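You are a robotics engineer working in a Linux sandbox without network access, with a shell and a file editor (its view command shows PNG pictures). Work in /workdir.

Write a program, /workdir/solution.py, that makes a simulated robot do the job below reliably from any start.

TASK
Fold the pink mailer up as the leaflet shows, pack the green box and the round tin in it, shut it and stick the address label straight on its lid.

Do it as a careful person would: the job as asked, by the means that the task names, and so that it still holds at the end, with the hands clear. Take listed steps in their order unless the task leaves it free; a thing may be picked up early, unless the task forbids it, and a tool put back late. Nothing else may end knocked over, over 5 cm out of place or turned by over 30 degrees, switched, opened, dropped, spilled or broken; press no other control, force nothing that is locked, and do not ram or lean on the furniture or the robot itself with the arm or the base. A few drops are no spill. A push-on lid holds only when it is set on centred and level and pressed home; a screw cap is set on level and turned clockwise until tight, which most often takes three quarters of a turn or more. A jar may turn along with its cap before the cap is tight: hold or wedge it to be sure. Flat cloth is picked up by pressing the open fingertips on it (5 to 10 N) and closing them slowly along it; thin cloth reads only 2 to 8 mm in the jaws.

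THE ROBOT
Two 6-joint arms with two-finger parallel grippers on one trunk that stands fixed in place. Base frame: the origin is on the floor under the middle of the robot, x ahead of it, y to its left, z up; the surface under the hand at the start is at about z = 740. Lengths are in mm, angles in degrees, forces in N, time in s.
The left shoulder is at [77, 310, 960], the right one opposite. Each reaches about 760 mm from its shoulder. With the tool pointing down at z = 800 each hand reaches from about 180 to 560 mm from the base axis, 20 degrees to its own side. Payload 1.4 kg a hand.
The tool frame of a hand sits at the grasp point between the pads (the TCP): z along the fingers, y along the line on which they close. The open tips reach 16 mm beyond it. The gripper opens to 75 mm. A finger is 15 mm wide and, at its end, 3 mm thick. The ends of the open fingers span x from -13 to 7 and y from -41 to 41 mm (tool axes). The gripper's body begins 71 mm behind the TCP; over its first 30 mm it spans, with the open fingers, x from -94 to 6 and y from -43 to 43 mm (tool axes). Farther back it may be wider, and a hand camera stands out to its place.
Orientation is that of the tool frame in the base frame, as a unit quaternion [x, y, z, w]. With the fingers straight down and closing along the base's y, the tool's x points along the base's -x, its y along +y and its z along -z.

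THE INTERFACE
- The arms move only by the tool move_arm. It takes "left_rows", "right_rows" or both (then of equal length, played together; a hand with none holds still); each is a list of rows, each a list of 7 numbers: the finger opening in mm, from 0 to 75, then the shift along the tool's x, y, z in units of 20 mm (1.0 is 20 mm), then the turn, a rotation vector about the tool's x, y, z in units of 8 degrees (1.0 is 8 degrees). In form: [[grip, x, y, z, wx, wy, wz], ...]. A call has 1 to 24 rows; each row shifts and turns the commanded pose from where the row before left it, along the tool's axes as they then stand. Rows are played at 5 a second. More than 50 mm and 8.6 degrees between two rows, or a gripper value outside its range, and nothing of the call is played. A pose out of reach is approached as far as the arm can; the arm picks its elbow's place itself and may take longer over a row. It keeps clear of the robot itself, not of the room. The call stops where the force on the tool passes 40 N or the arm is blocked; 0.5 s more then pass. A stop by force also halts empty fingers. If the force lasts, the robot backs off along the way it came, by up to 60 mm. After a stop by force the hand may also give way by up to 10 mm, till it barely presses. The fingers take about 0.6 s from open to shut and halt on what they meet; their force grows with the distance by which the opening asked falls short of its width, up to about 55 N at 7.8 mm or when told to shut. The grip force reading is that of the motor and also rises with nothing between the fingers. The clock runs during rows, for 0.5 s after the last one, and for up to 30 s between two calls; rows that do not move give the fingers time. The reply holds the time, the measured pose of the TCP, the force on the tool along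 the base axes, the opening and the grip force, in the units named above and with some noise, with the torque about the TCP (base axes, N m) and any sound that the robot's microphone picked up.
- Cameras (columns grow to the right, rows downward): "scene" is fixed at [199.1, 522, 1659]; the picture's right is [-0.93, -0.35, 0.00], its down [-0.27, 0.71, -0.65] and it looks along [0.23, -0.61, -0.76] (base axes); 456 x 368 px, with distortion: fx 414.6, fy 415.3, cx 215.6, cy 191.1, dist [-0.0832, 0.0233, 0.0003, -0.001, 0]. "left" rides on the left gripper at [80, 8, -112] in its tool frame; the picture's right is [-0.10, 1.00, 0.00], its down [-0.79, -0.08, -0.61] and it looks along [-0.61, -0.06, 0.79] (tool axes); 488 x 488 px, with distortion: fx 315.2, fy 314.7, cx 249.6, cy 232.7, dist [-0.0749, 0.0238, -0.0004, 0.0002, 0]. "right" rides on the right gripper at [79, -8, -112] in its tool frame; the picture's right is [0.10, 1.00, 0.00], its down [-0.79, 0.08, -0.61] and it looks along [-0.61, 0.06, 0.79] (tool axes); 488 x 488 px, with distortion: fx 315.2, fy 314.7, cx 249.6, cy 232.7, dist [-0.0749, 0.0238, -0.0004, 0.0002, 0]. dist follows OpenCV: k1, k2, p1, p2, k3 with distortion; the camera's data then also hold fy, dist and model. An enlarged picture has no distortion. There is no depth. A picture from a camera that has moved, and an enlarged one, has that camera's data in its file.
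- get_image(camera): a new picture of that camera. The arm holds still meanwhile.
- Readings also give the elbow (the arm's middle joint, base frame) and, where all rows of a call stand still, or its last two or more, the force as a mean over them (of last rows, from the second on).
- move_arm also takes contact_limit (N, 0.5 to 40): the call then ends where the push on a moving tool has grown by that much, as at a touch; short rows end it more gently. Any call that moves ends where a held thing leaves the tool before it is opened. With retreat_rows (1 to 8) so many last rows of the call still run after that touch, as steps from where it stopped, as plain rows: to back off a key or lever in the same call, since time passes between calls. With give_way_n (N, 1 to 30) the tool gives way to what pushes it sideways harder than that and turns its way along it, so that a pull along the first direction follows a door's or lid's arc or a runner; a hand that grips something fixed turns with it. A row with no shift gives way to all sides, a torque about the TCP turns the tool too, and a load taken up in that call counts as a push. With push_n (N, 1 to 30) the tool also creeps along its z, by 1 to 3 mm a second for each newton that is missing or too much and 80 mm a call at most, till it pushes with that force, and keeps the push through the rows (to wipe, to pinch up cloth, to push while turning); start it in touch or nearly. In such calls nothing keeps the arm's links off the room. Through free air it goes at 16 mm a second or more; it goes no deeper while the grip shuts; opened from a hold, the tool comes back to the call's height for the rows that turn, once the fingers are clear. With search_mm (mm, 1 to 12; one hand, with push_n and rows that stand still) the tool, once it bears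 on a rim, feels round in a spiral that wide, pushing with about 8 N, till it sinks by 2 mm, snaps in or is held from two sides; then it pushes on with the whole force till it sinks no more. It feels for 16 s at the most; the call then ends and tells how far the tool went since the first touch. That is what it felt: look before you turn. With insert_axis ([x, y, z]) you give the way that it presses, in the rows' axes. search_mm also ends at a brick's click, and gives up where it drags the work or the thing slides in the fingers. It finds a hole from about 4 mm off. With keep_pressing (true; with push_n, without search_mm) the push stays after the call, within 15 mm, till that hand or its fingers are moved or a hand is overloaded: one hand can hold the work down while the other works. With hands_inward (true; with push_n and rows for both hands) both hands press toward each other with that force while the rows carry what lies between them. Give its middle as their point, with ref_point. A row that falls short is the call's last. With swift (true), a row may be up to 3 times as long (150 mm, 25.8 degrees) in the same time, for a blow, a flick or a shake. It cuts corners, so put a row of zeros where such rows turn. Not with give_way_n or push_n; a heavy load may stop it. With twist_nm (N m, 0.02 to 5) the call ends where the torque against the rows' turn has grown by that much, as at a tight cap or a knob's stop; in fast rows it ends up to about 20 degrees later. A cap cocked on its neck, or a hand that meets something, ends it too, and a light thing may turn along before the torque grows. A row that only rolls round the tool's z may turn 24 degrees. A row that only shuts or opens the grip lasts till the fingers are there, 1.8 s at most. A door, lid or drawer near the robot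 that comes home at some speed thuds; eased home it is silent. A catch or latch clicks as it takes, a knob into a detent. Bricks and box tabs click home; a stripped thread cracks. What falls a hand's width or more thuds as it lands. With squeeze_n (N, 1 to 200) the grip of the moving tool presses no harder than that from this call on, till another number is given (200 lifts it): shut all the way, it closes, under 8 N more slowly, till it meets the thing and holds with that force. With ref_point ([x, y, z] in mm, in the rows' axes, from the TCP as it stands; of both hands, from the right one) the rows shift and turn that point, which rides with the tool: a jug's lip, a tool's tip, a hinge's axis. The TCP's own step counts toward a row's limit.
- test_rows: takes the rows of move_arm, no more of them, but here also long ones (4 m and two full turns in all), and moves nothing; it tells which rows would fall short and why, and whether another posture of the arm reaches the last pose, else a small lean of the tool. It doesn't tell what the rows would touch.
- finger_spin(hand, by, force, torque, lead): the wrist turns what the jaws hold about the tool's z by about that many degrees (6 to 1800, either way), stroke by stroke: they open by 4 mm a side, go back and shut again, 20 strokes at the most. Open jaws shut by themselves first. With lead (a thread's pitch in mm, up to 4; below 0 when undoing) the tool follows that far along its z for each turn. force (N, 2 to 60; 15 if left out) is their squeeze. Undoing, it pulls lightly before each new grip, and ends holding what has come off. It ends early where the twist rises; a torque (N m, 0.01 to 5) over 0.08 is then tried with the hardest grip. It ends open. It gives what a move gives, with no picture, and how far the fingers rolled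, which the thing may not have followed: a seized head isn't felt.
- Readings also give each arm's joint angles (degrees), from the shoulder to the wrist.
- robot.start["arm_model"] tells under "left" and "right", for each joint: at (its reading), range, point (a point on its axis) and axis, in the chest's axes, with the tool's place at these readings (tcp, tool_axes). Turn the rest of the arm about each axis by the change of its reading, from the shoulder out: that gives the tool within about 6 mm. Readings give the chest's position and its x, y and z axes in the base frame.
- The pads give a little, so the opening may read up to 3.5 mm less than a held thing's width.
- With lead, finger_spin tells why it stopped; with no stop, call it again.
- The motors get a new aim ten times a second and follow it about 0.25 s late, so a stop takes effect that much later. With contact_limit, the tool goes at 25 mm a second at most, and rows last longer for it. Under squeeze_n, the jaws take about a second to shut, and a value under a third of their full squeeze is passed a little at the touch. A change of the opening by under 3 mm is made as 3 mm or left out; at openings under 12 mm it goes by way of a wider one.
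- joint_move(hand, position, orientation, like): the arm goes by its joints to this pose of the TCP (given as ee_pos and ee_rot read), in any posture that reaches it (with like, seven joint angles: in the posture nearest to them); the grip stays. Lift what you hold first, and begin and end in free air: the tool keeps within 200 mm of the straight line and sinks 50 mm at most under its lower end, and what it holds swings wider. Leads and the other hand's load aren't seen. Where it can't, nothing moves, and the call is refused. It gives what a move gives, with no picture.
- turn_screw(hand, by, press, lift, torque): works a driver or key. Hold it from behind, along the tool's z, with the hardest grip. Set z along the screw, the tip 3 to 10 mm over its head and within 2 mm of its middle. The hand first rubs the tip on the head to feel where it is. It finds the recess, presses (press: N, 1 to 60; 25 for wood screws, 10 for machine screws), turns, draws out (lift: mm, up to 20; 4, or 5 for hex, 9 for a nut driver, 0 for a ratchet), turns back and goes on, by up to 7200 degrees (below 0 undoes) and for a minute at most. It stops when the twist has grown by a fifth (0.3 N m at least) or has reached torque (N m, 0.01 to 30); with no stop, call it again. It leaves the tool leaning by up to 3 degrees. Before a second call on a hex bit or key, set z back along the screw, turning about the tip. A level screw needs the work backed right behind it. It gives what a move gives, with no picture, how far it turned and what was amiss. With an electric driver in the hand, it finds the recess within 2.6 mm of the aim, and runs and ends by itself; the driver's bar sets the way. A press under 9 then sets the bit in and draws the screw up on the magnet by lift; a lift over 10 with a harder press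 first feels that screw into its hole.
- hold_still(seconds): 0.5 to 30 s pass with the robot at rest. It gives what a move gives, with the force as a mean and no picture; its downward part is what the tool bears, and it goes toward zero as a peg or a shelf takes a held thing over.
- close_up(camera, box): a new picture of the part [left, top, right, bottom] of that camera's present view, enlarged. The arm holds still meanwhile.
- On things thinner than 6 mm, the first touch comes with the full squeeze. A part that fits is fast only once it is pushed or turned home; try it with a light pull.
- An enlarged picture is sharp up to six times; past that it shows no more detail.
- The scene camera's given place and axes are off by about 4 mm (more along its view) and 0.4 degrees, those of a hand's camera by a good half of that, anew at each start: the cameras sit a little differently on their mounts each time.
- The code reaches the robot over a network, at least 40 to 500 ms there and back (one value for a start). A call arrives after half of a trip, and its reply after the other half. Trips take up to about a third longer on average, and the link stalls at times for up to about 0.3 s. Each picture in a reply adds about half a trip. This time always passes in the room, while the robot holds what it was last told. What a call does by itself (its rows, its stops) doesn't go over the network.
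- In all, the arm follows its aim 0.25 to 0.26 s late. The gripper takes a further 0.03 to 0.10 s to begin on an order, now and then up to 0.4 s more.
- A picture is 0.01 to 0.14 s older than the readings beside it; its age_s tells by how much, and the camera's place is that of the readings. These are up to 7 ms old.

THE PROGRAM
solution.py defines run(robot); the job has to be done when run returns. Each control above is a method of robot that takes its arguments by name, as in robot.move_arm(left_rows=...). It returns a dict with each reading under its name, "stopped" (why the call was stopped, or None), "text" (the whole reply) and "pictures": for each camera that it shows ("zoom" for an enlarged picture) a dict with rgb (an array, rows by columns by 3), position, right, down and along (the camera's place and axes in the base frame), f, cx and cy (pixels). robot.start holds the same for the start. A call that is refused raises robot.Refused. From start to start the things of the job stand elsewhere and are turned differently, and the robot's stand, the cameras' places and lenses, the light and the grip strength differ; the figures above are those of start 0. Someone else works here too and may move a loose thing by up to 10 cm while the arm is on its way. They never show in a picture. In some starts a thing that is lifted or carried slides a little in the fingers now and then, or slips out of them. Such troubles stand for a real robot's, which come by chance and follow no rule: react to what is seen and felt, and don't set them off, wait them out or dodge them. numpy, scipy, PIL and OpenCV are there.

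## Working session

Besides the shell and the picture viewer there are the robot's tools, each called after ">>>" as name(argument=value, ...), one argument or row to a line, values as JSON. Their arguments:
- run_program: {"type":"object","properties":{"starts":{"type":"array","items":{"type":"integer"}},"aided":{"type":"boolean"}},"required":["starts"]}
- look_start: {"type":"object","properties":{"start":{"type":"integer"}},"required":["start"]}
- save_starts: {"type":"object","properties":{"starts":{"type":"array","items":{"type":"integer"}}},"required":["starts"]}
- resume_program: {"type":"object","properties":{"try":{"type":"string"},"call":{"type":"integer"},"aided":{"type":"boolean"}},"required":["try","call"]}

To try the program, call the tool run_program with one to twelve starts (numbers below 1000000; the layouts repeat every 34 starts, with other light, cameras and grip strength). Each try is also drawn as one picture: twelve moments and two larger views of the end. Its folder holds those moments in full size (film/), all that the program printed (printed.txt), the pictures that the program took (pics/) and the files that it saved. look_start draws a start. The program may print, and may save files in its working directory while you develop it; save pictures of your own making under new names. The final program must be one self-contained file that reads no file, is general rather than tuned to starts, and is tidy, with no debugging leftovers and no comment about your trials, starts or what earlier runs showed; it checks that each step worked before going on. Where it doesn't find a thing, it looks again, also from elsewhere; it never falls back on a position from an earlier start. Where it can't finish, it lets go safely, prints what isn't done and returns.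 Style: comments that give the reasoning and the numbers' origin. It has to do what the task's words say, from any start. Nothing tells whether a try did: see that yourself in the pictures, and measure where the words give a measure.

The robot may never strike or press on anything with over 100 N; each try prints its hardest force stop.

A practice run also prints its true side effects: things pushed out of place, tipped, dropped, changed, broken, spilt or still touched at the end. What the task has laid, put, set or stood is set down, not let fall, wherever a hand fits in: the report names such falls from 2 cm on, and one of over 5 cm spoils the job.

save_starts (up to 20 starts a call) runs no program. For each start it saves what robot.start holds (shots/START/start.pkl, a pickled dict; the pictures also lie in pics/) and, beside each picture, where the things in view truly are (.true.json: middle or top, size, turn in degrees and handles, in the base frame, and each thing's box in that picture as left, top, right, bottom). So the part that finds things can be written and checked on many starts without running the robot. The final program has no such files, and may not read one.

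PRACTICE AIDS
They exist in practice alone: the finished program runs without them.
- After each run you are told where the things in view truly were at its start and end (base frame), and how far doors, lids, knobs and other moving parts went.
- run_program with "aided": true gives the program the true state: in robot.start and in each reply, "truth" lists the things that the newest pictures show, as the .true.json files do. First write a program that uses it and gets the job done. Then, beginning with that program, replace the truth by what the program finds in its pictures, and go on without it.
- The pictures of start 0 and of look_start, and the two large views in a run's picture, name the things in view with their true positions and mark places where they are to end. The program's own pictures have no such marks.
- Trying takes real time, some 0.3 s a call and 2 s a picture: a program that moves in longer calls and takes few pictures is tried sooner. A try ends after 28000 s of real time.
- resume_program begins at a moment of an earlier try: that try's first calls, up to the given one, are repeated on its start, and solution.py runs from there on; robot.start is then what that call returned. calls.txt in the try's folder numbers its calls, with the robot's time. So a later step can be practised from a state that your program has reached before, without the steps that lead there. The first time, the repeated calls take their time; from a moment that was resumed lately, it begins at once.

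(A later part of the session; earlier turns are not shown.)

>>> run_program(
  starts=[409,411,422,425,434,436,439,410,413,418,435,441],
)

```text
start 409: the program ran to its end; ended at 785 s after 440 calls; force stops 0; side effects: none; picture: runs/110_start409/film.png
truly, at the start (base frame, mm): pink mailer middle [381.0, -84.0, 741.0], turned -74.0 degrees; green box middle [426.0, 186.0, 749.0], turned -1.0 degrees; pink mailer inside top [384.0, -83.0, 743.0], turned -74.0 degrees; round tin middle [552.0, 274.0, 748.0], turned -162.0 degrees; address label middle [527.0, -247.0, 815.0], turned -91.0 degrees; pink mailer left inner wall middle [329.0, 90.0, 741.0], turned to 0.0 degrees (shut 90.0, open 0.0); pink mailer right front ear middle [333.0, -211.0, 741.0], turned to -0.0 degrees (shut 90.0, open 0.0); pink mailer left wall top middle [338.0, 60.0, 741.0], turned to 0.0 degrees (shut 90.0, open 0.0); pink mailer right outer wall middle [414.0, -197.0, 741.0], turned to -0.0 degrees (shut 90.0, open 0.0); pink mailer front wall middle [301.0, -107.0, 741.0], turned to 0.0 degrees (shut 90.0, open 0.0); pink mailer right wall top middle [423.0, -228.0, 741.0], turned to 0.0 degrees (shut 90.0, open 0.0); pink mailer left outer wall middle [347.0, 29.0, 741.0], turned to -0.0 degrees (shut 90.0, open 0.0); pink mailer right inner wall middle [432.0, -258.0, 741.0], turned to 0.0 degrees (shut 90.0, open 0.0); pink mailer left front ear middle [271.0, -3.0, 741.0], turned to -0.0 degrees (shut 90.0, open 0.0); pink mailer right back ear middle [490.0, -165.0, 741.0], turned to 0.0 degrees (shut 90.0, open 0.0); pink mailer left back ear middle [428.0, 43.0, 741.0], turned to 0.0 degrees (shut 90.0, open 0.0)
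truly, at the end (base frame, mm): address label middle [386.0, -23.0, 799.0], turned -94.0 degrees; pink mailer left wall top middle [395.0, 65.0, 800.0], turned to 83.0 degrees (shut 90.0, open 0.0); pink mailer right wall top middle [383.0, -105.0, 800.0], turned to 81.6 degrees (shut 90.0, open 0.0); pink mailer left lid wing middle [395.0, 56.0, 776.0], turned to 91.6 degrees (shut 90.0, open 0.0); pink mailer left outer wall middle [395.0, 68.0, 771.0], turned to 89.6 degrees (shut 90.0, open 0.0); pink mailer left inner wall middle [395.0, 61.0, 772.0], turned to 96.2 degrees (shut 90.0, open 0.0); pink mailer right outer wall middle [383.0, -109.0, 771.0], turned to 89.6 degrees (shut 90.0, open 0.0); pink mailer right inner wall middle [383.0, -101.0, 772.0], turned to 97.6 degrees (shut 90.0, open 0.0); pink mailer lid middle [390.0, -20.0, 797.0], turned to 91.4 degrees (shut 90.0, open 0.0); pink mailer front wall middle [335.0, -16.0, 770.0], turned to 89.3 degrees (shut 90.0, open 0.0); pink mailer tuck flap middle [338.0, -17.0, 769.0], turned to 88.1 degrees (shut 90.0, open 0.0); pink mailer back wall middle [442.0, -24.0, 771.0], turned to 91.1 degrees (shut 90.0, open 0.0); label feeder middle [570.0, -248.0, 777.0], turned -91.0 degrees; earth block middle [480.0, 408.0, 760.0], turned -90.0 degrees; yellow bead middle [404.0, -660.0, 749.0], turned 90.0 degrees; teal bead middle [450.0, -660.0, 751.0], turned 90.0 degrees
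truly, parts that move: pink mailer left inner wall turns from 90 (shut) to 0 (open) degrees: 0 at the start, -2.1 to 106.2 on the way, 96.2 at the end; pink mailer right front ear turns from 90 (shut) to 0 (open) degrees: -0 at the start, -25 to 151.2 on the way, 89.5 at the end; pink mailer left wall top turns from 90 (shut) to 0 (open) degrees: 0 at the start, 0 to 98.9 on the way, 83 at the end; pink mailer right outer wall turns from 90 (shut) to 0 (open) degrees: -0 at the start, -4.1 to 90.8 on the way, 89.6 at the end; pink mailer front wall turns from 90 (shut) to 0 (open) degrees: 0 at the start, 0 to 145.3 on the way, 89.3 at the end; pink mailer right wall top turns from 90 (shut) to 0 (open) degrees: 0 at the start, -0.3 to 98.2 on the way, 81.6 at the end; pink mailer left outer wall turns from 90 (shut) to 0 (open) degrees: -0 at the start, -0.1 to 90.5 on the way, 89.6 at the end; pink mailer right inner wall turns from 90 (shut) to 0 (open) degrees: 0 at the start, -2 to 109.9 on the way, 97.6 at the end
149 s, raising the back wall: done, back at 76 degrees, lid at 0 degrees
214 s, raising the front wall: done, front at 86 degrees
273 s, folding the left ears in: done, left back ear at 94 degrees, left front ear at 87 degrees
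336 s, folding the right ears in: done, right back ear at 98 degrees, right front ear at 89 degrees
367 s, bending the right flap: done, right outer at 42 degrees, right top at 25 degrees, right inner at 0 degrees
420 s, rolling the right wall: done, right outer at 90 degrees, right top at 82 degrees, right inner at 97 degrees
474 s, bending the left flap: done, left outer at 44 degrees, left top at 22 degrees, left inner at 0 degrees
500 s, rolling the left wall: done, left outer at 90 degrees, left top at 82 degrees, left inner at 97 degrees
543 s, packing the green box: done
packing the tin: the tin is not in the jaws
563 s, packing the tin: not yet
590 s, packing the tin: done
637 s, folding the right wing in: done, right wing at 90 degrees
673 s, folding the left wing in: done, left wing at 92 degrees
689 s, bending the tuck flap: done, lid at 3 degrees, tuck at 40 degrees
714 s, shutting the lid: done, lid at 107 degrees, tuck at 81 degrees
750 s, laying the label on: done
785 s, pressing the label down: done
The mailer is packed and shut. Its label lies 0 degrees off straight.

start 411: the program ran to its end; ended at 720 s after 409 calls; force stops 0; side effects: none; picture: runs/110_start411/film.png
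truly, at the start (base frame, mm): pink mailer middle [308.0, -16.0, 741.0], turned -111.0 degrees; green box middle [514.0, 249.0, 749.0], turned 96.0 degrees; pink mailer inside top [312.0, -17.0, 743.0], turned -111.0 degrees; round tin middle [596.0, 181.0, 748.0], turned -141.0 degrees; address label middle [482.0, -227.0, 815.0], turned -105.0 degrees; green plug middle [305.0, 611.0, 747.0], turned -9.0 degrees; pink mailer right back ear middle [345.0, -146.0, 741.0], turned to 0.0 degrees (shut 90.0, open 0.0); pink mailer right outer wall middle [266.0, -125.0, 742.0], turned to 0.0 degrees (shut 90.0, open 0.0); blue plug middle [345.0, 601.0, 747.0], turned -174.0 degrees; pink mailer right wall top middle [254.0, -155.0, 742.0], turned to 0.0 degrees (shut 90.0, open 0.0); green plug middle [265.0, 611.0, 747.0], turned -12.0 degrees; green lead middle [285.0, 478.0, 743.0]; blue plug middle [385.0, 601.0, 747.0], turned -150.0 degrees; pink mailer right inner wall middle [243.0, -185.0, 742.0], turned to 0.0 degrees (shut 90.0, open 0.0); blue lead middle [365.0, 478.0, 743.0]; pink mailer back wall middle [386.0, -46.0, 741.0], turned to -0.0 degrees (shut 90.0, open 0.0)
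truly, at the end (base frame, mm): address label middle [381.0, 14.0, 799.0], turned -96.0 degrees; pink mailer left wall top middle [390.0, 101.0, 800.0], turned to 80.9 degrees (shut 90.0, open 0.0); pink mailer right wall top middle [370.0, -68.0, 800.0], turned to 82.4 degrees (shut 90.0, open 0.0); pink mailer left lid wing middle [390.0, 93.0, 776.0], turned to 89.9 degrees (shut 90.0, open 0.0); pink mailer left outer wall middle [390.0, 104.0, 771.0], turned to 89.6 degrees (shut 90.0, open 0.0); pink mailer right outer wall middle [370.0, -72.0, 771.0], turned to 89.6 degrees (shut 90.0, open 0.0); pink mailer left inner wall middle [389.0, 97.0, 772.0], turned to 98.3 degrees (shut 90.0, open 0.0); pink mailer right inner wall middle [371.0, -64.0, 772.0], turned to 96.8 degrees (shut 90.0, open 0.0); pink mailer lid middle [380.0, 16.0, 797.0], turned to 91.5 degrees (shut 90.0, open 0.0); label feeder middle [524.0, -237.0, 777.0], turned -105.0 degrees; pink mailer front wall middle [326.0, 23.0, 770.0], turned to 89.4 degrees (shut 90.0, open 0.0); pink mailer tuck flap middle [329.0, 22.0, 769.0], turned to 88.1 degrees (shut 90.0, open 0.0); pink mailer back wall middle [433.0, 10.0, 771.0], turned to 91.1 degrees (shut 90.0, open 0.0); earth block middle [480.0, 408.0, 760.0], turned -90.0 degrees; blue lead middle [365.0, 478.0, 743.0]; green lead middle [285.0, 478.0, 743.0]
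truly, parts that move: pink mailer right back ear turns from 90 (shut) to 0 (open) degrees: 0 at the start, -8.3 to 163.1 on the way, 89.5 at the end; pink mailer right outer wall turns from 90 (shut) to 0 (open) degrees: 0 at the start, -4.1 to 90.7 on the way, 89.6 at the end; pink mailer right wall top turns from 90 (shut) to 0 (open) degrees: 0 at the start, -0.3 to 98 on the way, 82.4 at the end; pink mailer right inner wall turns from 90 (shut) to 0 (open) degrees: 0 at the start, -2 to 110.2 on the way, 96.8 at the end; pink mailer back wall turns from 90 (shut) to 0 (open) degrees: -0 at the start, -0 to 91.3 on the way, 91.1 at the end; pink mailer left inner wall turns from 90 (shut) to 0 (open) degrees: 0 at the start, -2.4 to 110.3 on the way, 98.3 at the end; pink mailer left front ear turns from 90 (shut) to 0 (open) degrees: 0 at the start, -24.8 to 156.4 on the way, 89.5 at the end; pink mailer left wall top turns from 90 (shut) to 0 (open) degrees: -0 at the start, -0 to 98.8 on the way, 80.9 at the end
148 s, raising the back wall: done, back at 78 degrees, lid at 1 degrees
210 s, raising the front wall: done, front at 85 degrees
269 s, folding the left ears in: done, left back ear at 93 degrees, left front ear at 92 degrees
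328 s, folding the right ears in: done, right back ear at 97 degrees, right front ear at 91 degrees
356 s, bending the right flap: done, right outer at 42 degrees, right top at 24 degrees, right inner at 0 degrees
396 s, rolling the right wall: done, right outer at 90 degrees, right top at 82 degrees, right inner at 97 degrees
446 s, bending the left flap: done, left outer at 43 degrees, left top at 23 degrees, left inner at 0 degrees
474 s, rolling the left wall: done, left outer at 90 degrees, left top at 82 degrees, left inner at 97 degrees
504 s, packing the green box: done
528 s, packing the tin: done
575 s, folding the right wing in: done, right wing at 90 degrees
610 s, folding the left wing in: done, left wing at 90 degrees
627 s, bending the tuck flap: done, lid at 3 degrees, tuck at 40 degrees
651 s, shutting the lid: done, lid at 106 degrees, tuck at 81 degrees
686 s, laying the label on: done
720 s, pressing the label down: done
The mailer is packed and shut. Its label lies 0 degrees off straight.

start 422: the program ran to its end; ended at 945 s after 477 calls; force stops 0; side effects: none; picture: runs/110_start422/film.png
truly, at the start (base frame, mm): pink mailer middle [321.0, -39.0, 741.0], turned -86.0 degrees; green box middle [361.0, 203.0, 749.0], turned -12.0 degrees; pink mailer inside top [325.0, -39.0, 743.0], turned -86.0 degrees; round tin middle [466.0, 218.0, 748.0], turned 32.0 degrees; address label middle [453.0, -302.0, 815.0], turned -99.0 degrees; pink mailer right outer wall middle [330.0, -156.0, 741.0], turned to -0.0 degrees (shut 90.0, open 0.0); pink mailer right wall top middle [332.0, -189.0, 741.0], turned to 0.0 degrees (shut 90.0, open 0.0); pink mailer right front ear middle [248.0, -154.0, 741.0], turned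 to -0.0 degrees (shut 90.0, open 0.0); pink mailer front wall middle [238.0, -45.0, 741.0], turned to 0.0 degrees (shut 90.0, open 0.0); pink mailer right back ear middle [410.0, -141.0, 741.0], turned to 0.0 degrees (shut 90.0, open 0.0); green lead middle [285.0, 428.0, 743.0]; pink mailer back wall middle [404.0, -33.0, 741.0], turned to -0.0 degrees (shut 90.0, open 0.0); pink mailer right inner wall middle [335.0, -220.0, 741.0], turned to 0.0 degrees (shut 90.0, open 0.0); green plug middle [265.0, 561.0, 747.0], turned -12.0 degrees; green plug middle [305.0, 561.0, 747.0], turned -9.0 degrees; blue lead middle [365.0, 428.0, 743.0]
truly, at the end (base frame, mm): address label middle [368.0, -23.0, 799.0], turned -102.0 degrees; pink mailer left wall top middle [383.0, 60.0, 800.0], turned to 82.9 degrees (shut 90.0, open 0.0); pink mailer right wall top middle [345.0, -106.0, 800.0], turned to 78.1 degrees (shut 90.0, open 0.0); pink mailer left lid wing middle [382.0, 52.0, 776.0], turned to 90.0 degrees (shut 90.0, open 0.0); pink mailer left outer wall middle [384.0, 63.0, 771.0], turned to 89.6 degrees (shut 90.0, open 0.0); pink mailer left inner wall middle [382.0, 57.0, 772.0], turned to 96.3 degrees (shut 90.0, open 0.0); pink mailer right outer wall middle [345.0, -109.0, 771.0], turned to 89.6 degrees (shut 90.0, open 0.0); pink mailer right inner wall middle [346.0, -102.0, 772.0], turned to 101.1 degrees (shut 90.0, open 0.0); pink mailer lid middle [365.0, -23.0, 797.0], turned to 91.5 degrees (shut 90.0, open 0.0); label feeder middle [496.0, -309.0, 777.0], turned -99.0 degrees; pink mailer front wall middle [311.0, -11.0, 770.0], turned to 89.4 degrees (shut 90.0, open 0.0); pink mailer tuck flap middle [314.0, -11.0, 769.0], turned to 88.1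 degrees (shut 90.0, open 0.0); pink mailer back wall middle [417.0, -35.0, 771.0], turned to 91.0 degrees (shut 90.0, open 0.0); earth block middle [480.0, 358.0, 760.0], turned -90.0 degrees; blue lead middle [365.0, 428.0, 743.0]; green lead middle [285.0, 428.0, 743.0]
truly, parts that move: pink mailer right outer wall turns from 90 (shut) to 0 (open) degrees: -0 at the start, -2.3 to 93.3 on the way, 89.6 at the end; pink mailer right wall top turns from 90 (shut) to 0 (open) degrees: 0 at the start, -0.4 to 84.8 on the way, 78.1 at the end; pink mailer right front ear turns from 90 (shut) to 0 (open) degrees: -0 at the start, -9.1 to 155 on the way, 89.5 at the end; pink mailer front wall turns from 90 (shut) to 0 (open) degrees: 0 at the start, 0 to 139.2 on the way, 89.4 at the end; pink mailer right back ear turns from 90 (shut) to 0 (open) degrees: 0 at the start, -6.7 to 156.1 on the way, 89.5 at the end; pink mailer back wall turns from 90 (shut) to 0 (open) degrees: -0 at the start, -0 to 91.3 on the way, 91 at the end; pink mailer right inner wall turns from 90 (shut) to 0 (open) degrees: 0 at the start, -1.9 to 110.6 on the way, 101.1 at the end; pink mailer left inner wall turns from 90 (shut) to 0 (open) degrees: 0 at the start, -2.1 to 105.9 on the way, 96.3 at the end
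172 s, raising the back wall: done, back at 76 degrees, lid at -0 degrees
249 s, raising the front wall: not yet, front at 35 degrees
325 s, raising the front wall: not yet, front at 82 degrees
411 s, folding the left ears in: done, left back ear at 94 degrees, left front ear at 91 degrees
477 s, folding the right ears in: done, right back ear at 93 degrees, right front ear at 93 degrees
509 s, bending the right flap: done, right outer at 43 degrees, right top at 23 degrees, right inner at 0 degrees
562 s, rolling the right wall: done, right outer at 90 degrees, right top at 82 degrees, right inner at 97 degrees
618 s, bending the left flap: done, left outer at 42 degrees, left top at 25 degrees, left inner at 0 degrees
647 s, rolling the left wall: done, left outer at 90 degrees, left top at 82 degrees, left inner at 97 degrees
679 s, packing the green box: done
packing the tin: the tin is not in the jaws
699 s, packing the tin: not yet
728 s, packing the tin: done
782 s, folding the right wing in: done, right wing at 90 degrees
822 s, folding the left wing in: done, left wing at 91 degrees
840 s, bending the tuck flap: done, lid at 3 degrees, tuck at 41 degrees
869 s, shutting the lid: done, lid at 105 degrees, tuck at 81 degrees
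908 s, laying the label on: done
945 s, pressing the label down: done
The mailer is packed and shut. Its label lies 0 degrees off straight.

start 425: the program ran to its end; ended at 742 s after 422 calls; force stops 1, the hardest at 40 N; side effects: none; picture: runs/110_start425/film.png
truly, at the start (base frame, mm): pink mailer middle [341.0, 26.0, 741.0], turned -110.0 degrees; green box middle [685.0, 157.0, 749.0], turned 10.0 degrees; pink mailer inside top [345.0, 25.0, 743.0], turned -110.0 degrees; round tin middle [513.0, 249.0, 748.0], turned -44.0 degrees; address label middle [522.0, -231.0, 815.0], turned -89.0 degrees; pink mailer right wall top middle [290.0, -115.0, 741.0], turned to 0.0 degrees (shut 90.0, open 0.0); pink mailer right inner wall middle [279.0, -145.0, 741.0], turned to 0.0 degrees (shut 90.0, open 0.0); pink mailer left wall top middle [392.0, 167.0, 741.0], turned to 0.0 degrees (shut 90.0, open 0.0); pink mailer left outer wall middle [381.0, 137.0, 741.0], turned to -0.0 degrees (shut 90.0, open 0.0); pink mailer right outer wall middle [301.0, -84.0, 741.0], turned to -0.0 degrees (shut 90.0, open 0.0); pink mailer left front ear middle [302.0, 156.0, 741.0], turned to -0.0 degrees (shut 90.0, open 0.0); pink mailer left inner wall middle [403.0, 197.0, 741.0], turned to 0.0 degrees (shut 90.0, open 0.0); pink mailer right back ear middle [381.0, -104.0, 741.0], turned to 0.0 degrees (shut 90.0, open 0.0); pink mailer right front ear middle [227.0, -48.0, 741.0], turned to -0.0 degrees (shut 90.0, open 0.0); pink mailer left back ear middle [455.0, 100.0, 741.0], turned to 0.0 degrees (shut 90.0, open 0.0); pink mailer front wall middle [264.0, 54.0, 741.0], turned to 0.0 degrees (shut 90.0, open 0.0)
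truly, at the end (base frame, mm): address label middle [382.0, -1.0, 799.0], turned -98.0 degrees; pink mailer left wall top middle [398.0, 81.0, 800.0], turned to 83.0 degrees (shut 90.0, open 0.0); pink mailer right wall top middle [375.0, -88.0, 800.0], turned to 82.2 degrees (shut 90.0, open 0.0); pink mailer left lid wing middle [397.0, 73.0, 776.0], turned to 89.9 degrees (shut 90.0, open 0.0); pink mailer left outer wall middle [398.0, 85.0, 771.0], turned to 89.6 degrees (shut 90.0, open 0.0); pink mailer left inner wall middle [397.0, 78.0, 772.0], turned to 96.2 degrees (shut 90.0, open 0.0); pink mailer right outer wall middle [375.0, -91.0, 771.0], turned to 89.6 degrees (shut 90.0, open 0.0); pink mailer right inner wall middle [376.0, -84.0, 772.0], turned to 97.1 degrees (shut 90.0, open 0.0); pink mailer lid middle [387.0, -3.0, 797.0], turned to 91.5 degrees (shut 90.0, open 0.0); pink mailer front wall middle [333.0, 4.0, 770.0], turned to 89.4 degrees (shut 90.0, open 0.0); pink mailer tuck flap middle [336.0, 4.0, 769.0], turned to 88.1 degrees (shut 90.0, open 0.0); pink mailer back wall middle [439.0, -10.0, 771.0], turned to 91.1 degrees (shut 90.0, open 0.0); label feeder middle [565.0, -230.0, 777.0], turned -89.0 degrees; earth block middle [480.0, 408.0, 760.0], turned -90.0 degrees; stylus stand middle [480.0, 510.0, 797.0], turned -90.0 degrees; yellow bead middle [404.0, -660.0, 749.0], turned 90.0 degrees
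truly, parts that move: pink mailer right wall top turns from 90 (shut) to 0 (open) degrees: 0 at the start, -0.4 to 97.7 on the way, 82.2 at the end; pink mailer right inner wall turns from 90 (shut) to 0 (open) degrees: 0 at the start, -4.4 to 109.8 on the way, 97.1 at the end; pink mailer left wall top turns from 90 (shut) to 0 (open) degrees: 0 at the start, 0 to 98.7 on the way, 83 at the end; pink mailer left outer wall turns from 90 (shut) to 0 (open) degrees: -0 at the start, -0.7 to 90.6 on the way, 89.6 at the end; pink mailer right outer wall turns from 90 (shut) to 0 (open) degrees: -0 at the start, -3.8 to 91.2 on the way, 89.6 at the end; pink mailer left front ear turns from 90 (shut) to 0 (open) degrees: -0 at the start, -28.3 to 157.7 on the way, 89.5 at the end; pink mailer left inner wall turns from 90 (shut) to 0 (open) degrees: 0 at the start, -1.9 to 108.4 on the way, 96.2 at the end; pink mailer right back ear turns from 90 (shut) to 0 (open) degrees: 0 at the start, -10 to 162.6 on the way, 89.5 at the end
149 s, raising the back wall: done, back at 82 degrees, lid at 1 degrees
213 s, raising the front wall: done, front at 87 degrees
272 s, folding the left ears in: done, left back ear at 99 degrees, left front ear at 93 degrees
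331 s, folding the right ears in: done, right back ear at 97 degrees, right front ear at 92 degrees
358 s, bending the right flap: done, right outer at 43 degrees, right top at 22 degrees, right inner at 0 degrees
399 s, rolling the right wall: done, right outer at 90 degrees, right top at 82 degrees, right inner at 97 degrees
445 s, bending the left flap: done, left outer at 42 degrees, left top at 27 degrees, left inner at 0 degrees
476 s, rolling the left wall: done, left outer at 90 degrees, left top at 82 degrees, left inner at 97 degrees
523 s, packing the green box: done
549 s, packing the tin: done
596 s, folding the right wing in: done, right wing at 89 degrees
630 s, folding the left wing in: done, left wing at 90 degrees
647 s, bending the tuck flap: done, lid at 4 degrees, tuck at 39 degrees
672 s, shutting the lid: done, lid at 106 degrees, tuck at 81 degrees
708 s, laying the label on: done
742 s, pressing the label down: done
The mailer is packed and shut. Its label lies 0 degrees off straight.

start 434: the program ran to its end; ended at 881 s after 444 calls; force stops 0; side effects: none; picture: runs/110_start434/film.png
truly, at the start (base frame, mm): pink mailer middle [415.0, 54.0, 741.0], turned -52.0 degrees; green box middle [658.0, 354.0, 749.0], turned 125.0 degrees; pink mailer inside top [418.0, 56.0, 743.0], turned -52.0 degrees; round tin middle [374.0, 332.0, 748.0], turned 124.0 degrees; address label middle [570.0, -231.0, 815.0], turned -69.0 degrees; pink mailer front wall middle [350.0, 3.0, 741.0], turned to 0.0 degrees (shut 90.0, open 0.0); pink mailer left back ear middle [413.0, 190.0, 741.0], turned to 0.0 degrees (shut 90.0, open 0.0); pink mailer left inner wall middle [304.0, 197.0, 741.0], turned to 0.0 degrees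 (shut 90.0, open 0.0); pink mailer left wall top middle [323.0, 172.0, 741.0], turned to 0.0 degrees (shut 90.0, open 0.0); pink mailer left front ear middle [284.0, 90.0, 741.0], turned to -0.0 degrees (shut 90.0, open 0.0); pink mailer left lid wing middle [485.0, 233.0, 741.0], turned to 0.0 degrees (shut 90.0, open 0.0); pink mailer left outer wall middle [343.0, 147.0, 741.0], turned to -0.0 degrees (shut 90.0, open 0.0); pink mailer right front ear middle [417.0, -82.0, 741.0], turned to -0.0 degrees (shut 90.0, open 0.0); pink mailer back wall middle [481.0, 105.0, 741.0], turned to -0.0 degrees (shut 90.0, open 0.0); pink mailer right outer wall middle [487.0, -39.0, 741.0], turned to -0.0 degrees (shut 90.0, open 0.0); pink mailer lid middle [545.0, 155.0, 741.0], turned to -0.0 degrees (shut 90.0, open 0.0)
truly, at the end (base frame, mm): address label middle [365.0, 11.0, 799.0], turned -99.0 degrees; pink mailer left wall top middle [381.0, 96.0, 800.0], turned to 83.1 degrees (shut 90.0, open 0.0); pink mailer right wall top middle [354.0, -73.0, 800.0], turned to 80.9 degrees (shut 90.0, open 0.0); pink mailer left lid wing middle [381.0, 88.0, 776.0], turned to 89.5 degrees (shut 90.0, open 0.0); pink mailer left outer wall middle [382.0, 99.0, 771.0], turned to 89.6 degrees (shut 90.0, open 0.0); pink mailer left inner wall middle [381.0, 92.0, 772.0], turned to 96.2 degrees (shut 90.0, open 0.0); pink mailer right outer wall middle [353.0, -76.0, 771.0], turned to 89.6 degrees (shut 90.0, open 0.0); pink mailer right inner wall middle [355.0, -69.0, 772.0], turned to 98.3 degrees (shut 90.0, open 0.0); pink mailer lid middle [368.0, 11.0, 797.0], turned to 91.4 degrees (shut 90.0, open 0.0); pink mailer front wall middle [314.0, 20.0, 770.0], turned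 to 89.3 degrees (shut 90.0, open 0.0); pink mailer tuck flap middle [317.0, 20.0, 769.0], turned to 88.1 degrees (shut 90.0, open 0.0); pink mailer back wall middle [420.0, 3.0, 771.0], turned to 91.1 degrees (shut 90.0, open 0.0); label feeder middle [610.0, -215.0, 777.0], turned -69.0 degrees; earth block middle [530.0, 458.0, 760.0], turned -90.0 degrees; yellow bead middle [454.0, -610.0, 749.0], turned 90.0 degrees; blue lead middle [415.0, 528.0, 743.0]
truly, parts that move: pink mailer front wall turns from 90 (shut) to 0 (open) degrees: 0 at the start, 0 to 146.6 on the way, 89.3 at the end; pink mailer left back ear turns from 90 (shut) to 0 (open) degrees: 0 at the start, -1.8 to 161.8 on the way, 89.5 at the end; pink mailer left inner wall turns from 90 (shut) to 0 (open) degrees: 0 at the start, -2.5 to 109.5 on the way, 96.2 at the end; pink mailer left wall top turns from 90 (shut) to 0 (open) degrees: 0 at the start, -0.4 to 98.8 on the way, 83.1 at the end; pink mailer left front ear turns from 90 (shut) to 0 (open) degrees: -0 at the start, -27.9 to 156.9 on the way, 89.5 at the end; pink mailer left lid wing turns from 90 (shut) to 0 (open) degrees: 0 at the start, -33.6 to 153.9 on the way, 89.5 at the end; pink mailer left outer wall turns from 90 (shut) to 0 (open) degrees: -0 at the start, -0.4 to 90.6 on the way, 89.6 at the end; pink mailer right front ear turns from 90 (shut) to 0 (open) degrees: -0 at the start, -27.9 to 160.4 on the way, 89.5 at the end
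220 s, raising the back wall: done, back at 76 degrees, lid at 1 degrees
292 s, raising the front wall: done, front at 86 degrees
356 s, folding the left ears in: done, left back ear at 96 degrees, left front ear at 91 degrees
422 s, folding the right ears in: done, right back ear at 94 degrees, right front ear at 94 degrees
452 s, bending the right flap: done, right outer at 42 degrees, right top at 25 degrees, right inner at 0 degrees
498 s, rolling the right wall: done, right outer at 90 degrees, right top at 82 degrees, right inner at 97 degrees
549 s, bending the left flap: done, left outer at 43 degrees, left top at 26 degrees, left inner at 0 degrees
582 s, rolling the left wall: done, left outer at 90 degrees, left top at 82 degrees, left inner at 97 degrees
633 s, packing the green box: done
660 s, packing the tin: done
713 s, folding the right wing in: done, right wing at 88 degrees
753 s, folding the left wing in: done, left wing at 91 degrees
771 s, bending the tuck flap: done, lid at 3 degrees, tuck at 41 degrees
802 s, shutting the lid: done, lid at 104 degrees, tuck at 82 degrees
844 s, laying the label on: done
880 s, pressing the label down: done
The mailer is packed and shut. Its label lies 0 degrees off straight.

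start 436: the program ran to its end; ended at 829 s after 446 calls; force stops 0; side effects: none; picture: runs/110_start436/film.png
truly, at the start (base frame, mm): pink mailer middle [358.0, -22.0, 741.0], turned -59.0 degrees; green box middle [560.0, 219.0, 749.0], turned 161.0 degrees; pink mailer inside top [362.0, -20.0, 743.0], turned -59.0 degrees; round tin middle [510.0, 322.0, 748.0], turned -63.0 degrees; address label middle [539.0, -182.0, 815.0], turned -86.0 degrees; pink mailer left inner wall middle [265.0, 134.0, 741.0], turned to 0.0 degrees (shut 90.0, open 0.0); yellow bead middle [404.0, -610.0, 749.0], turned 90.0 degrees; pink mailer left back ear middle [372.0, 114.0, 741.0], turned to 0.0 degrees (shut 90.0, open 0.0); pink mailer left wall top middle [281.0, 107.0, 741.0], turned to 0.0 degrees (shut 90.0, open 0.0); teal bead middle [450.0, -610.0, 751.0], turned 90.0 degrees; pink mailer left lid wing middle [449.0, 148.0, 741.0], turned to 0.0 degrees (shut 90.0, open 0.0); pink mailer left outer wall middle [298.0, 79.0, 741.0], turned to -0.0 degrees (shut 90.0, open 0.0); purple bead middle [496.0, -610.0, 751.0], turned 90.0 degrees; bead tray middle [450.0, -675.0, 745.0], turned -90.0 degrees; pink mailer left front ear middle [232.0, 29.0, 741.0], turned to -0.0 degrees (shut 90.0, open 0.0); pink mailer back wall middle [429.0, 21.0, 741.0], turned to -0.0 degrees (shut 90.0, open 0.0)
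truly, at the end (base frame, mm): address label middle [373.0, 31.0, 799.0], turned -101.0 degrees; pink mailer left wall top middle [392.0, 111.0, 800.0], turned to 81.5 degrees (shut 90.0, open 0.0); pink mailer right wall top middle [362.0, -57.0, 800.0], turned to 82.0 degrees (shut 90.0, open 0.0); pink mailer left lid wing middle [392.0, 103.0, 776.0], turned to 90.0 degrees (shut 90.0, open 0.0); pink mailer left outer wall middle [393.0, 114.0, 771.0], turned to 89.6 degrees (shut 90.0, open 0.0); pink mailer left inner wall middle [392.0, 107.0, 772.0], turned to 97.7 degrees (shut 90.0, open 0.0); pink mailer right outer wall middle [361.0, -60.0, 771.0], turned to 89.6 degrees (shut 90.0, open 0.0); pink mailer right inner wall middle [362.0, -53.0, 772.0], turned to 97.2 degrees (shut 90.0, open 0.0); pink mailer lid middle [377.0, 27.0, 797.0], turned to 91.5 degrees (shut 90.0, open 0.0); pink mailer front wall middle [324.0, 37.0, 770.0], turned to 89.4 degrees (shut 90.0, open 0.0); pink mailer tuck flap middle [327.0, 36.0, 769.0], turned to 88.1 degrees (shut 90.0, open 0.0); pink mailer back wall middle [430.0, 18.0, 771.0], turned to 91.1 degrees (shut 90.0, open 0.0); label feeder middle [582.0, -179.0, 777.0], turned -86.0 degrees; earth block middle [480.0, 458.0, 760.0], turned -90.0 degrees; mailer leaflet middle [775.0, 133.0, 873.0], turned -100.0 degrees; blue lead middle [365.0, 528.0, 743.0]
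truly, parts that move: pink mailer left inner wall turns from 90 (shut) to 0 (open) degrees: 0 at the start, -2 to 109.3 on the way, 97.7 at the end; pink mailer left back ear turns from 90 (shut) to 0 (open) degrees: 0 at the start, -2.6 to 163.4 on the way, 89.5 at the end; pink mailer left wall top turns from 90 (shut) to 0 (open) degrees: 0 at the start, 0 to 98.9 on the way, 81.5 at the end; pink mailer left lid wing turns from 90 (shut) to 0 (open) degrees: 0 at the start, -28.4 to 155.1 on the way, 90 at the end; pink mailer left outer wall turns from 90 (shut) to 0 (open) degrees: -0 at the start, -0.6 to 90.6 on the way, 89.6 at the end; pink mailer left front ear turns from 90 (shut) to 0 (open) degrees: -0 at the start, -24.3 to 153 on the way, 89.5 at the end; pink mailer back wall turns from 90 (shut) to 0 (open) degrees: -0 at the start, -0 to 91.3 on the way, 91.1 at the end; pink mailer right front ear turns from 90 (shut) to 0 (open) degrees: -0 at the start, -24.3 to 156.7 on the way, 89.5 at the end
178 s, raising the back wall: done, back at 77 degrees, lid at 1 degrees
245 s, raising the front wall: done, front at 85 degrees
307 s, folding the left ears in: done, left back ear at 96 degrees, left front ear at 89 degrees
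370 s, folding the right ears in: done, right back ear at 96 degrees, right front ear at 92 degrees
404 s, bending the right flap: done, right outer at 43 degrees, right top at 23 degrees, right inner at 0 degrees
449 s, rolling the right wall: done, right outer at 90 degrees, right top at 82 degrees, right inner at 97 degrees
498 s, bending the left flap: done, left outer at 40 degrees, left top at 27 degrees, left inner at 0 degrees
526 s, rolling the left wall: done, left outer at 90 degrees, left top at 82 degrees, left inner at 97 degrees
packing the green box: the green box is not in the jaws
548 s, packing the green box: not yet
594 s, packing the green box: done
619 s, packing the tin: done
669 s, folding the right wing in: done, right wing at 86 degrees
706 s, folding the left wing in: done, left wing at 91 degrees
724 s, bending the tuck flap: done, lid at 4 degrees, tuck at 40 degrees
752 s, shutting the lid: done, lid at 104 degrees, tuck at 82 degrees
793 s, laying the label on: done
829 s, pressing the label down: done
The mailer is packed and shut. Its label lies 0 degrees off straight.

start 439: the program ran to its end; ended at 799 s after 427 calls; force stops 0; side effects: none; picture: runs/110_start439/film.png
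truly, at the start (base frame, mm): pink mailer middle [222.0, 97.0, 741.0], turned -88.0 degrees; green box middle [359.0, 336.0, 749.0], turned 109.0 degrees; pink mailer inside top [226.0, 97.0, 743.0], turned -88.0 degrees; round tin middle [505.0, 323.0, 748.0], turned -96.0 degrees; address label middle [429.0, -215.0, 815.0], turned -70.0 degrees; pink mailer right back ear middle [307.0, -8.0, 741.0], turned to 0.0 degrees (shut 90.0, open 0.0); pink mailer right outer wall middle [226.0, -20.0, 741.0], turned to -0.0 degrees (shut 90.0, open 0.0); pink mailer right wall top middle [227.0, -53.0, 741.0], turned to 0.0 degrees (shut 90.0, open 0.0); pink mailer right inner wall middle [228.0, -84.0, 741.0], turned to 0.0 degrees (shut 90.0, open 0.0); pink mailer back wall middle [305.0, 100.0, 741.0], turned to -0.0 degrees (shut 90.0, open 0.0); pink mailer right lid wing middle [390.0, 5.0, 741.0], turned to 0.0 degrees (shut 90.0, open 0.0); pink mailer left inner wall middle [215.0, 279.0, 741.0], turned to 0.0 degrees (shut 90.0, open 0.0); pink mailer left back ear middle [299.0, 209.0, 741.0], turned to 0.0 degrees (shut 90.0, open 0.0); pink mailer left wall top middle [216.0, 247.0, 741.0], turned to 0.0 degrees (shut 90.0, open 0.0); pink mailer left outer wall middle [218.0, 215.0, 741.0], turned to -0.0 degrees (shut 90.0, open 0.0); pink mailer lid middle [386.0, 103.0, 741.0], turned to -0.0 degrees (shut 90.0, open 0.0)
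truly, at the end (base frame, mm): address label middle [366.0, 24.0, 800.0], turned -105.0 degrees; pink mailer left wall top middle [386.0, 108.0, 800.0], turned to 80.6 degrees (shut 90.0, open 0.0); pink mailer right wall top middle [345.0, -58.0, 800.0], turned to 81.4 degrees (shut 90.0, open 0.0); pink mailer left lid wing middle [385.0, 100.0, 776.0], turned to 89.0 degrees (shut 90.0, open 0.0); pink mailer left outer wall middle [387.0, 111.0, 771.0], turned to 89.6 degrees (shut 90.0, open 0.0); pink mailer left inner wall middle [385.0, 104.0, 772.0], turned to 98.6 degrees (shut 90.0, open 0.0); pink mailer right outer wall middle [344.0, -61.0, 771.0], turned to 89.6 degrees (shut 90.0, open 0.0); pink mailer right inner wall middle [346.0, -54.0, 772.0], turned to 97.9 degrees (shut 90.0, open 0.0); pink mailer lid middle [366.0, 25.0, 797.0], turned to 91.5 degrees (shut 90.0, open 0.0); label feeder middle [469.0, -201.0, 777.0], turned -70.0 degrees; pink mailer front wall middle [313.0, 38.0, 770.0], turned to 89.4 degrees (shut 90.0, open 0.0); pink mailer tuck flap middle [316.0, 37.0, 769.0], turned to 88.1 degrees (shut 90.0, open 0.0); pink mailer back wall middle [417.0, 12.0, 771.0], turned to 91.0 degrees (shut 90.0, open 0.0); earth block middle [380.0, 458.0, 760.0], turned -90.0 degrees; mailer leaflet middle [694.0, -39.0, 873.0], turned -90.0 degrees; yellow bead middle [304.0, -610.0, 749.0], turned 90.0 degrees
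truly, parts that move: pink mailer right back ear turns from 90 (shut) to 0 (open) degrees: 0 at the start, -6.7 to 158 on the way, 89.5 at the end; pink mailer right outer wall turns from 90 (shut) to 0 (open) degrees: -0 at the start, -4 to 90.9 on the way, 89.6 at the end; pink mailer right wall top turns from 90 (shut) to 0 (open) degrees: 0 at the start, -0.4 to 98.2 on the way, 81.4 at the end; pink mailer right inner wall turns from 90 (shut) to 0 (open) degrees: 0 at the start, -2.9 to 109.6 on the way, 97.9 at the end; pink mailer back wall turns from 90 (shut) to 0 (open) degrees: -0 at the start, -0 to 91.3 on the way, 91 at the end; pink mailer right lid wing turns from 90 (shut) to 0 (open) degrees: 0 at the start, 0 to 154.6 on the way, 89.5 at the end; pink mailer left inner wall turns from 90 (shut) to 0 (open) degrees: 0 at the start, -3 to 112.3 on the way, 98.6 at the end; pink mailer left back ear turns from 90 (shut) to 0 (open) degrees: 0 at the start, -1.5 to 161.7 on the way, 89.5 at the end
177 s, raising the back wall: done, back at 76 degrees, lid at 2 degrees
243 s, raising the front wall: done, front at 86 degrees
305 s, folding the left ears in: done, left back ear at 96 degrees, left front ear at 91 degrees
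367 s, folding the right ears in: done, right back ear at 94 degrees, right front ear at 91 degrees
401 s, bending the right flap: done, right outer at 42 degrees, right top at 24 degrees, right inner at 0 degrees
444 s, rolling the right wall: done, right outer at 90 degrees, right top at 82 degrees, right inner at 97 degrees
496 s, bending the left flap: done, left outer at 41 degrees, left top at 30 degrees, left inner at 0 degrees
542 s, rolling the left wall: done, left outer at 90 degrees, left top at 82 degrees, left inner at 97 degrees
571 s, packing the green box: done
597 s, packing the tin: done
646 s, folding the right wing in: done, right wing at 89 degrees
683 s, folding the left wing in: done, left wing at 88 degrees
700 s, bending the tuck flap: done, lid at 3 degrees, tuck at 40 degrees
726 s, shutting the lid: done, lid at 108 degrees, tuck at 80 degrees
764 s, laying the label on: done
799 s, pressing the label down: done
The mailer is packed and shut. Its label lies 0 degrees off straight.

start 410: the program ran to its end; ended at 775 s after 453 calls; force stops 0; side effects: none; picture: runs/110_start410/film.png
truly, at the start (base frame, mm): pink mailer middle [346.0, 55.0, 741.0], turned -87.0 degrees; green box middle [425.0, 330.0, 749.0], turned 131.0 degrees; pink mailer inside top [350.0, 55.0, 743.0], turned -87.0 degrees; round tin middle [609.0, 404.0, 748.0], turned -163.0 degrees; address label middle [477.0, -170.0, 815.0], turned -73.0 degrees; pink mailer right front ear middle [270.0, -57.0, 741.0], turned to -0.0 degrees (shut 90.0, open 0.0); pink mailer right outer wall middle [352.0, -63.0, 741.0], turned to -0.0 degrees (shut 90.0, open 0.0); pink mailer front wall middle [264.0, 51.0, 741.0], turned to 0.0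 degrees (shut 90.0, open 0.0); pink mailer right wall top middle [353.0, -95.0, 741.0], turned to 0.0 degrees (shut 90.0, open 0.0); pink mailer right inner wall middle [355.0, -127.0, 741.0], turned to 0.0 degrees (shut 90.0, open 0.0); pink mailer left inner wall middle [338.0, 236.0, 741.0], turned to 0.0 degrees (shut 90.0, open 0.0); pink mailer left wall top middle [339.0, 205.0, 741.0], turned to 0.0 degrees (shut 90.0, open 0.0); pink mailer right back ear middle [433.0, -50.0, 741.0], turned to 0.0 degrees (shut 90.0, open 0.0); pink mailer left outer wall middle [341.0, 172.0, 741.0], turned to -0.0 degrees (shut 90.0, open 0.0); pink mailer left front ear middle [260.0, 160.0, 741.0], turned to -0.0 degrees (shut 90.0, open 0.0); pink mailer back wall middle [429.0, 59.0, 741.0], turned to -0.0 degrees (shut 90.0, open 0.0)
truly, at the end (base frame, mm): address label middle [351.0, 55.0, 799.0], turned -99.0 degrees; pink mailer left wall top middle [365.0, 139.0, 800.0], turned to 80.5 degrees (shut 90.0, open 0.0); pink mailer right wall top middle [338.0, -29.0, 800.0], turned to 81.3 degrees (shut 90.0, open 0.0); pink mailer left lid wing middle [364.0, 131.0, 776.0], turned to 89.5 degrees (shut 90.0, open 0.0); pink mailer left outer wall middle [365.0, 142.0, 771.0], turned to 89.6 degrees (shut 90.0, open 0.0); pink mailer left inner wall middle [364.0, 135.0, 772.0], turned to 98.7 degrees (shut 90.0, open 0.0); pink mailer right outer wall middle [338.0, -32.0, 771.0], turned to 89.6 degrees (shut 90.0, open 0.0); pink mailer right inner wall middle [339.0, -25.0, 772.0], turned to 97.9 degrees (shut 90.0, open 0.0); pink mailer lid middle [352.0, 55.0, 797.0], turned to 91.5 degrees (shut 90.0, open 0.0); pink mailer front wall middle [298.0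, 64.0, 770.0], turned to 89.4 degrees (shut 90.0, open 0.0); pink mailer tuck flap middle [301.0, 63.0, 769.0], turned to 88.0 degrees (shut 90.0, open 0.0); pink mailer back wall middle [404.0, 47.0, 771.0], turned to 91.0 degrees (shut 90.0, open 0.0); label feeder middle [518.0, -157.0, 777.0], turned -73.0 degrees; earth block middle [480.0, 508.0, 760.0], turned -90.0 degrees; yellow bead middle [404.0, -560.0, 749.0], turned 90.0 degrees; teal bead middle [450.0, -560.0, 751.0], turned 90.0 degrees
truly, parts that move: pink mailer right front ear turns from 90 (shut) to 0 (open) degrees: -0 at the start, -25.2 to 153.9 on the way, 89.5 at the end; pink mailer right outer wall turns from 90 (shut) to 0 (open) degrees: -0 at the start, -0 to 90.7 on the way, 89.6 at the end; pink mailer front wall turns from 90 (shut) to 0 (open) degrees: 0 at the start, 0 to 145.4 on the way, 89.4 at the end; pink mailer right wall top turns from 90 (shut) to 0 (open) degrees: 0 at the start, -0.1 to 98 on the way, 81.3 at the end; pink mailer right inner wall turns from 90 (shut) to 0 (open) degrees: 0 at the start, -3.7 to 110.7 on the way, 97.9 at the end; pink mailer left inner wall turns from 90 (shut) to 0 (open) degrees: 0 at the start, -2.3 to 111.3 on the way, 98.7 at the end; pink mailer left wall top turns from 90 (shut) to 0 (open) degrees: 0 at the start, -0.4 to 98.8 on the way, 80.5 at the end; pink mailer right back ear turns from 90 (shut) to 0 (open) degrees: 0 at the start, -1.7 to 158.2 on the way, 89.5 at the end
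154 s, raising the back wall: done, back at 77 degrees, lid at -1 degrees
217 s, raising the front wall: done, front at 85 degrees
273 s, folding the left ears in: done, left back ear at 98 degrees, left front ear at 85 degrees
334 s, folding the right ears in: done, right back ear at 94 degrees, right front ear at 91 degrees
365 s, bending the right flap: done, right outer at 43 degrees, right top at 24 degrees, right inner at 0 degrees
407 s, rolling the right wall: done, right outer at 90 degrees, right top at 82 degrees, right inner at 97 degrees
452 s, bending the left flap: done, left outer at 41 degrees, left top at 26 degrees, left inner at 0 degrees
492 s, rolling the left wall: done, left outer at 90 degrees, left top at 82 degrees, left inner at 97 degrees
520 s, packing the green box: done
packing the tin: the tin is not in the jaws
536 s, packing the tin: not yet
580 s, packing the tin: done
627 s, folding the right wing in: done, right wing at 89 degrees
662 s, folding the left wing in: done, left wing at 90 degrees
678 s, bending the tuck flap: done, lid at 4 degrees, tuck at 39 degrees
705 s, shutting the lid: done, lid at 101 degrees, tuck at 89 degrees
742 s, laying the label on: done
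775 s, pressing the label down: done
The mailer is packed and shut. Its label lies 0 degrees off straight.

start 413: the program ran to its end; ended at 760 s after 445 calls; force stops 0; side effects: mo mailer flap is still touched; picture: runs/110_start413/film.png
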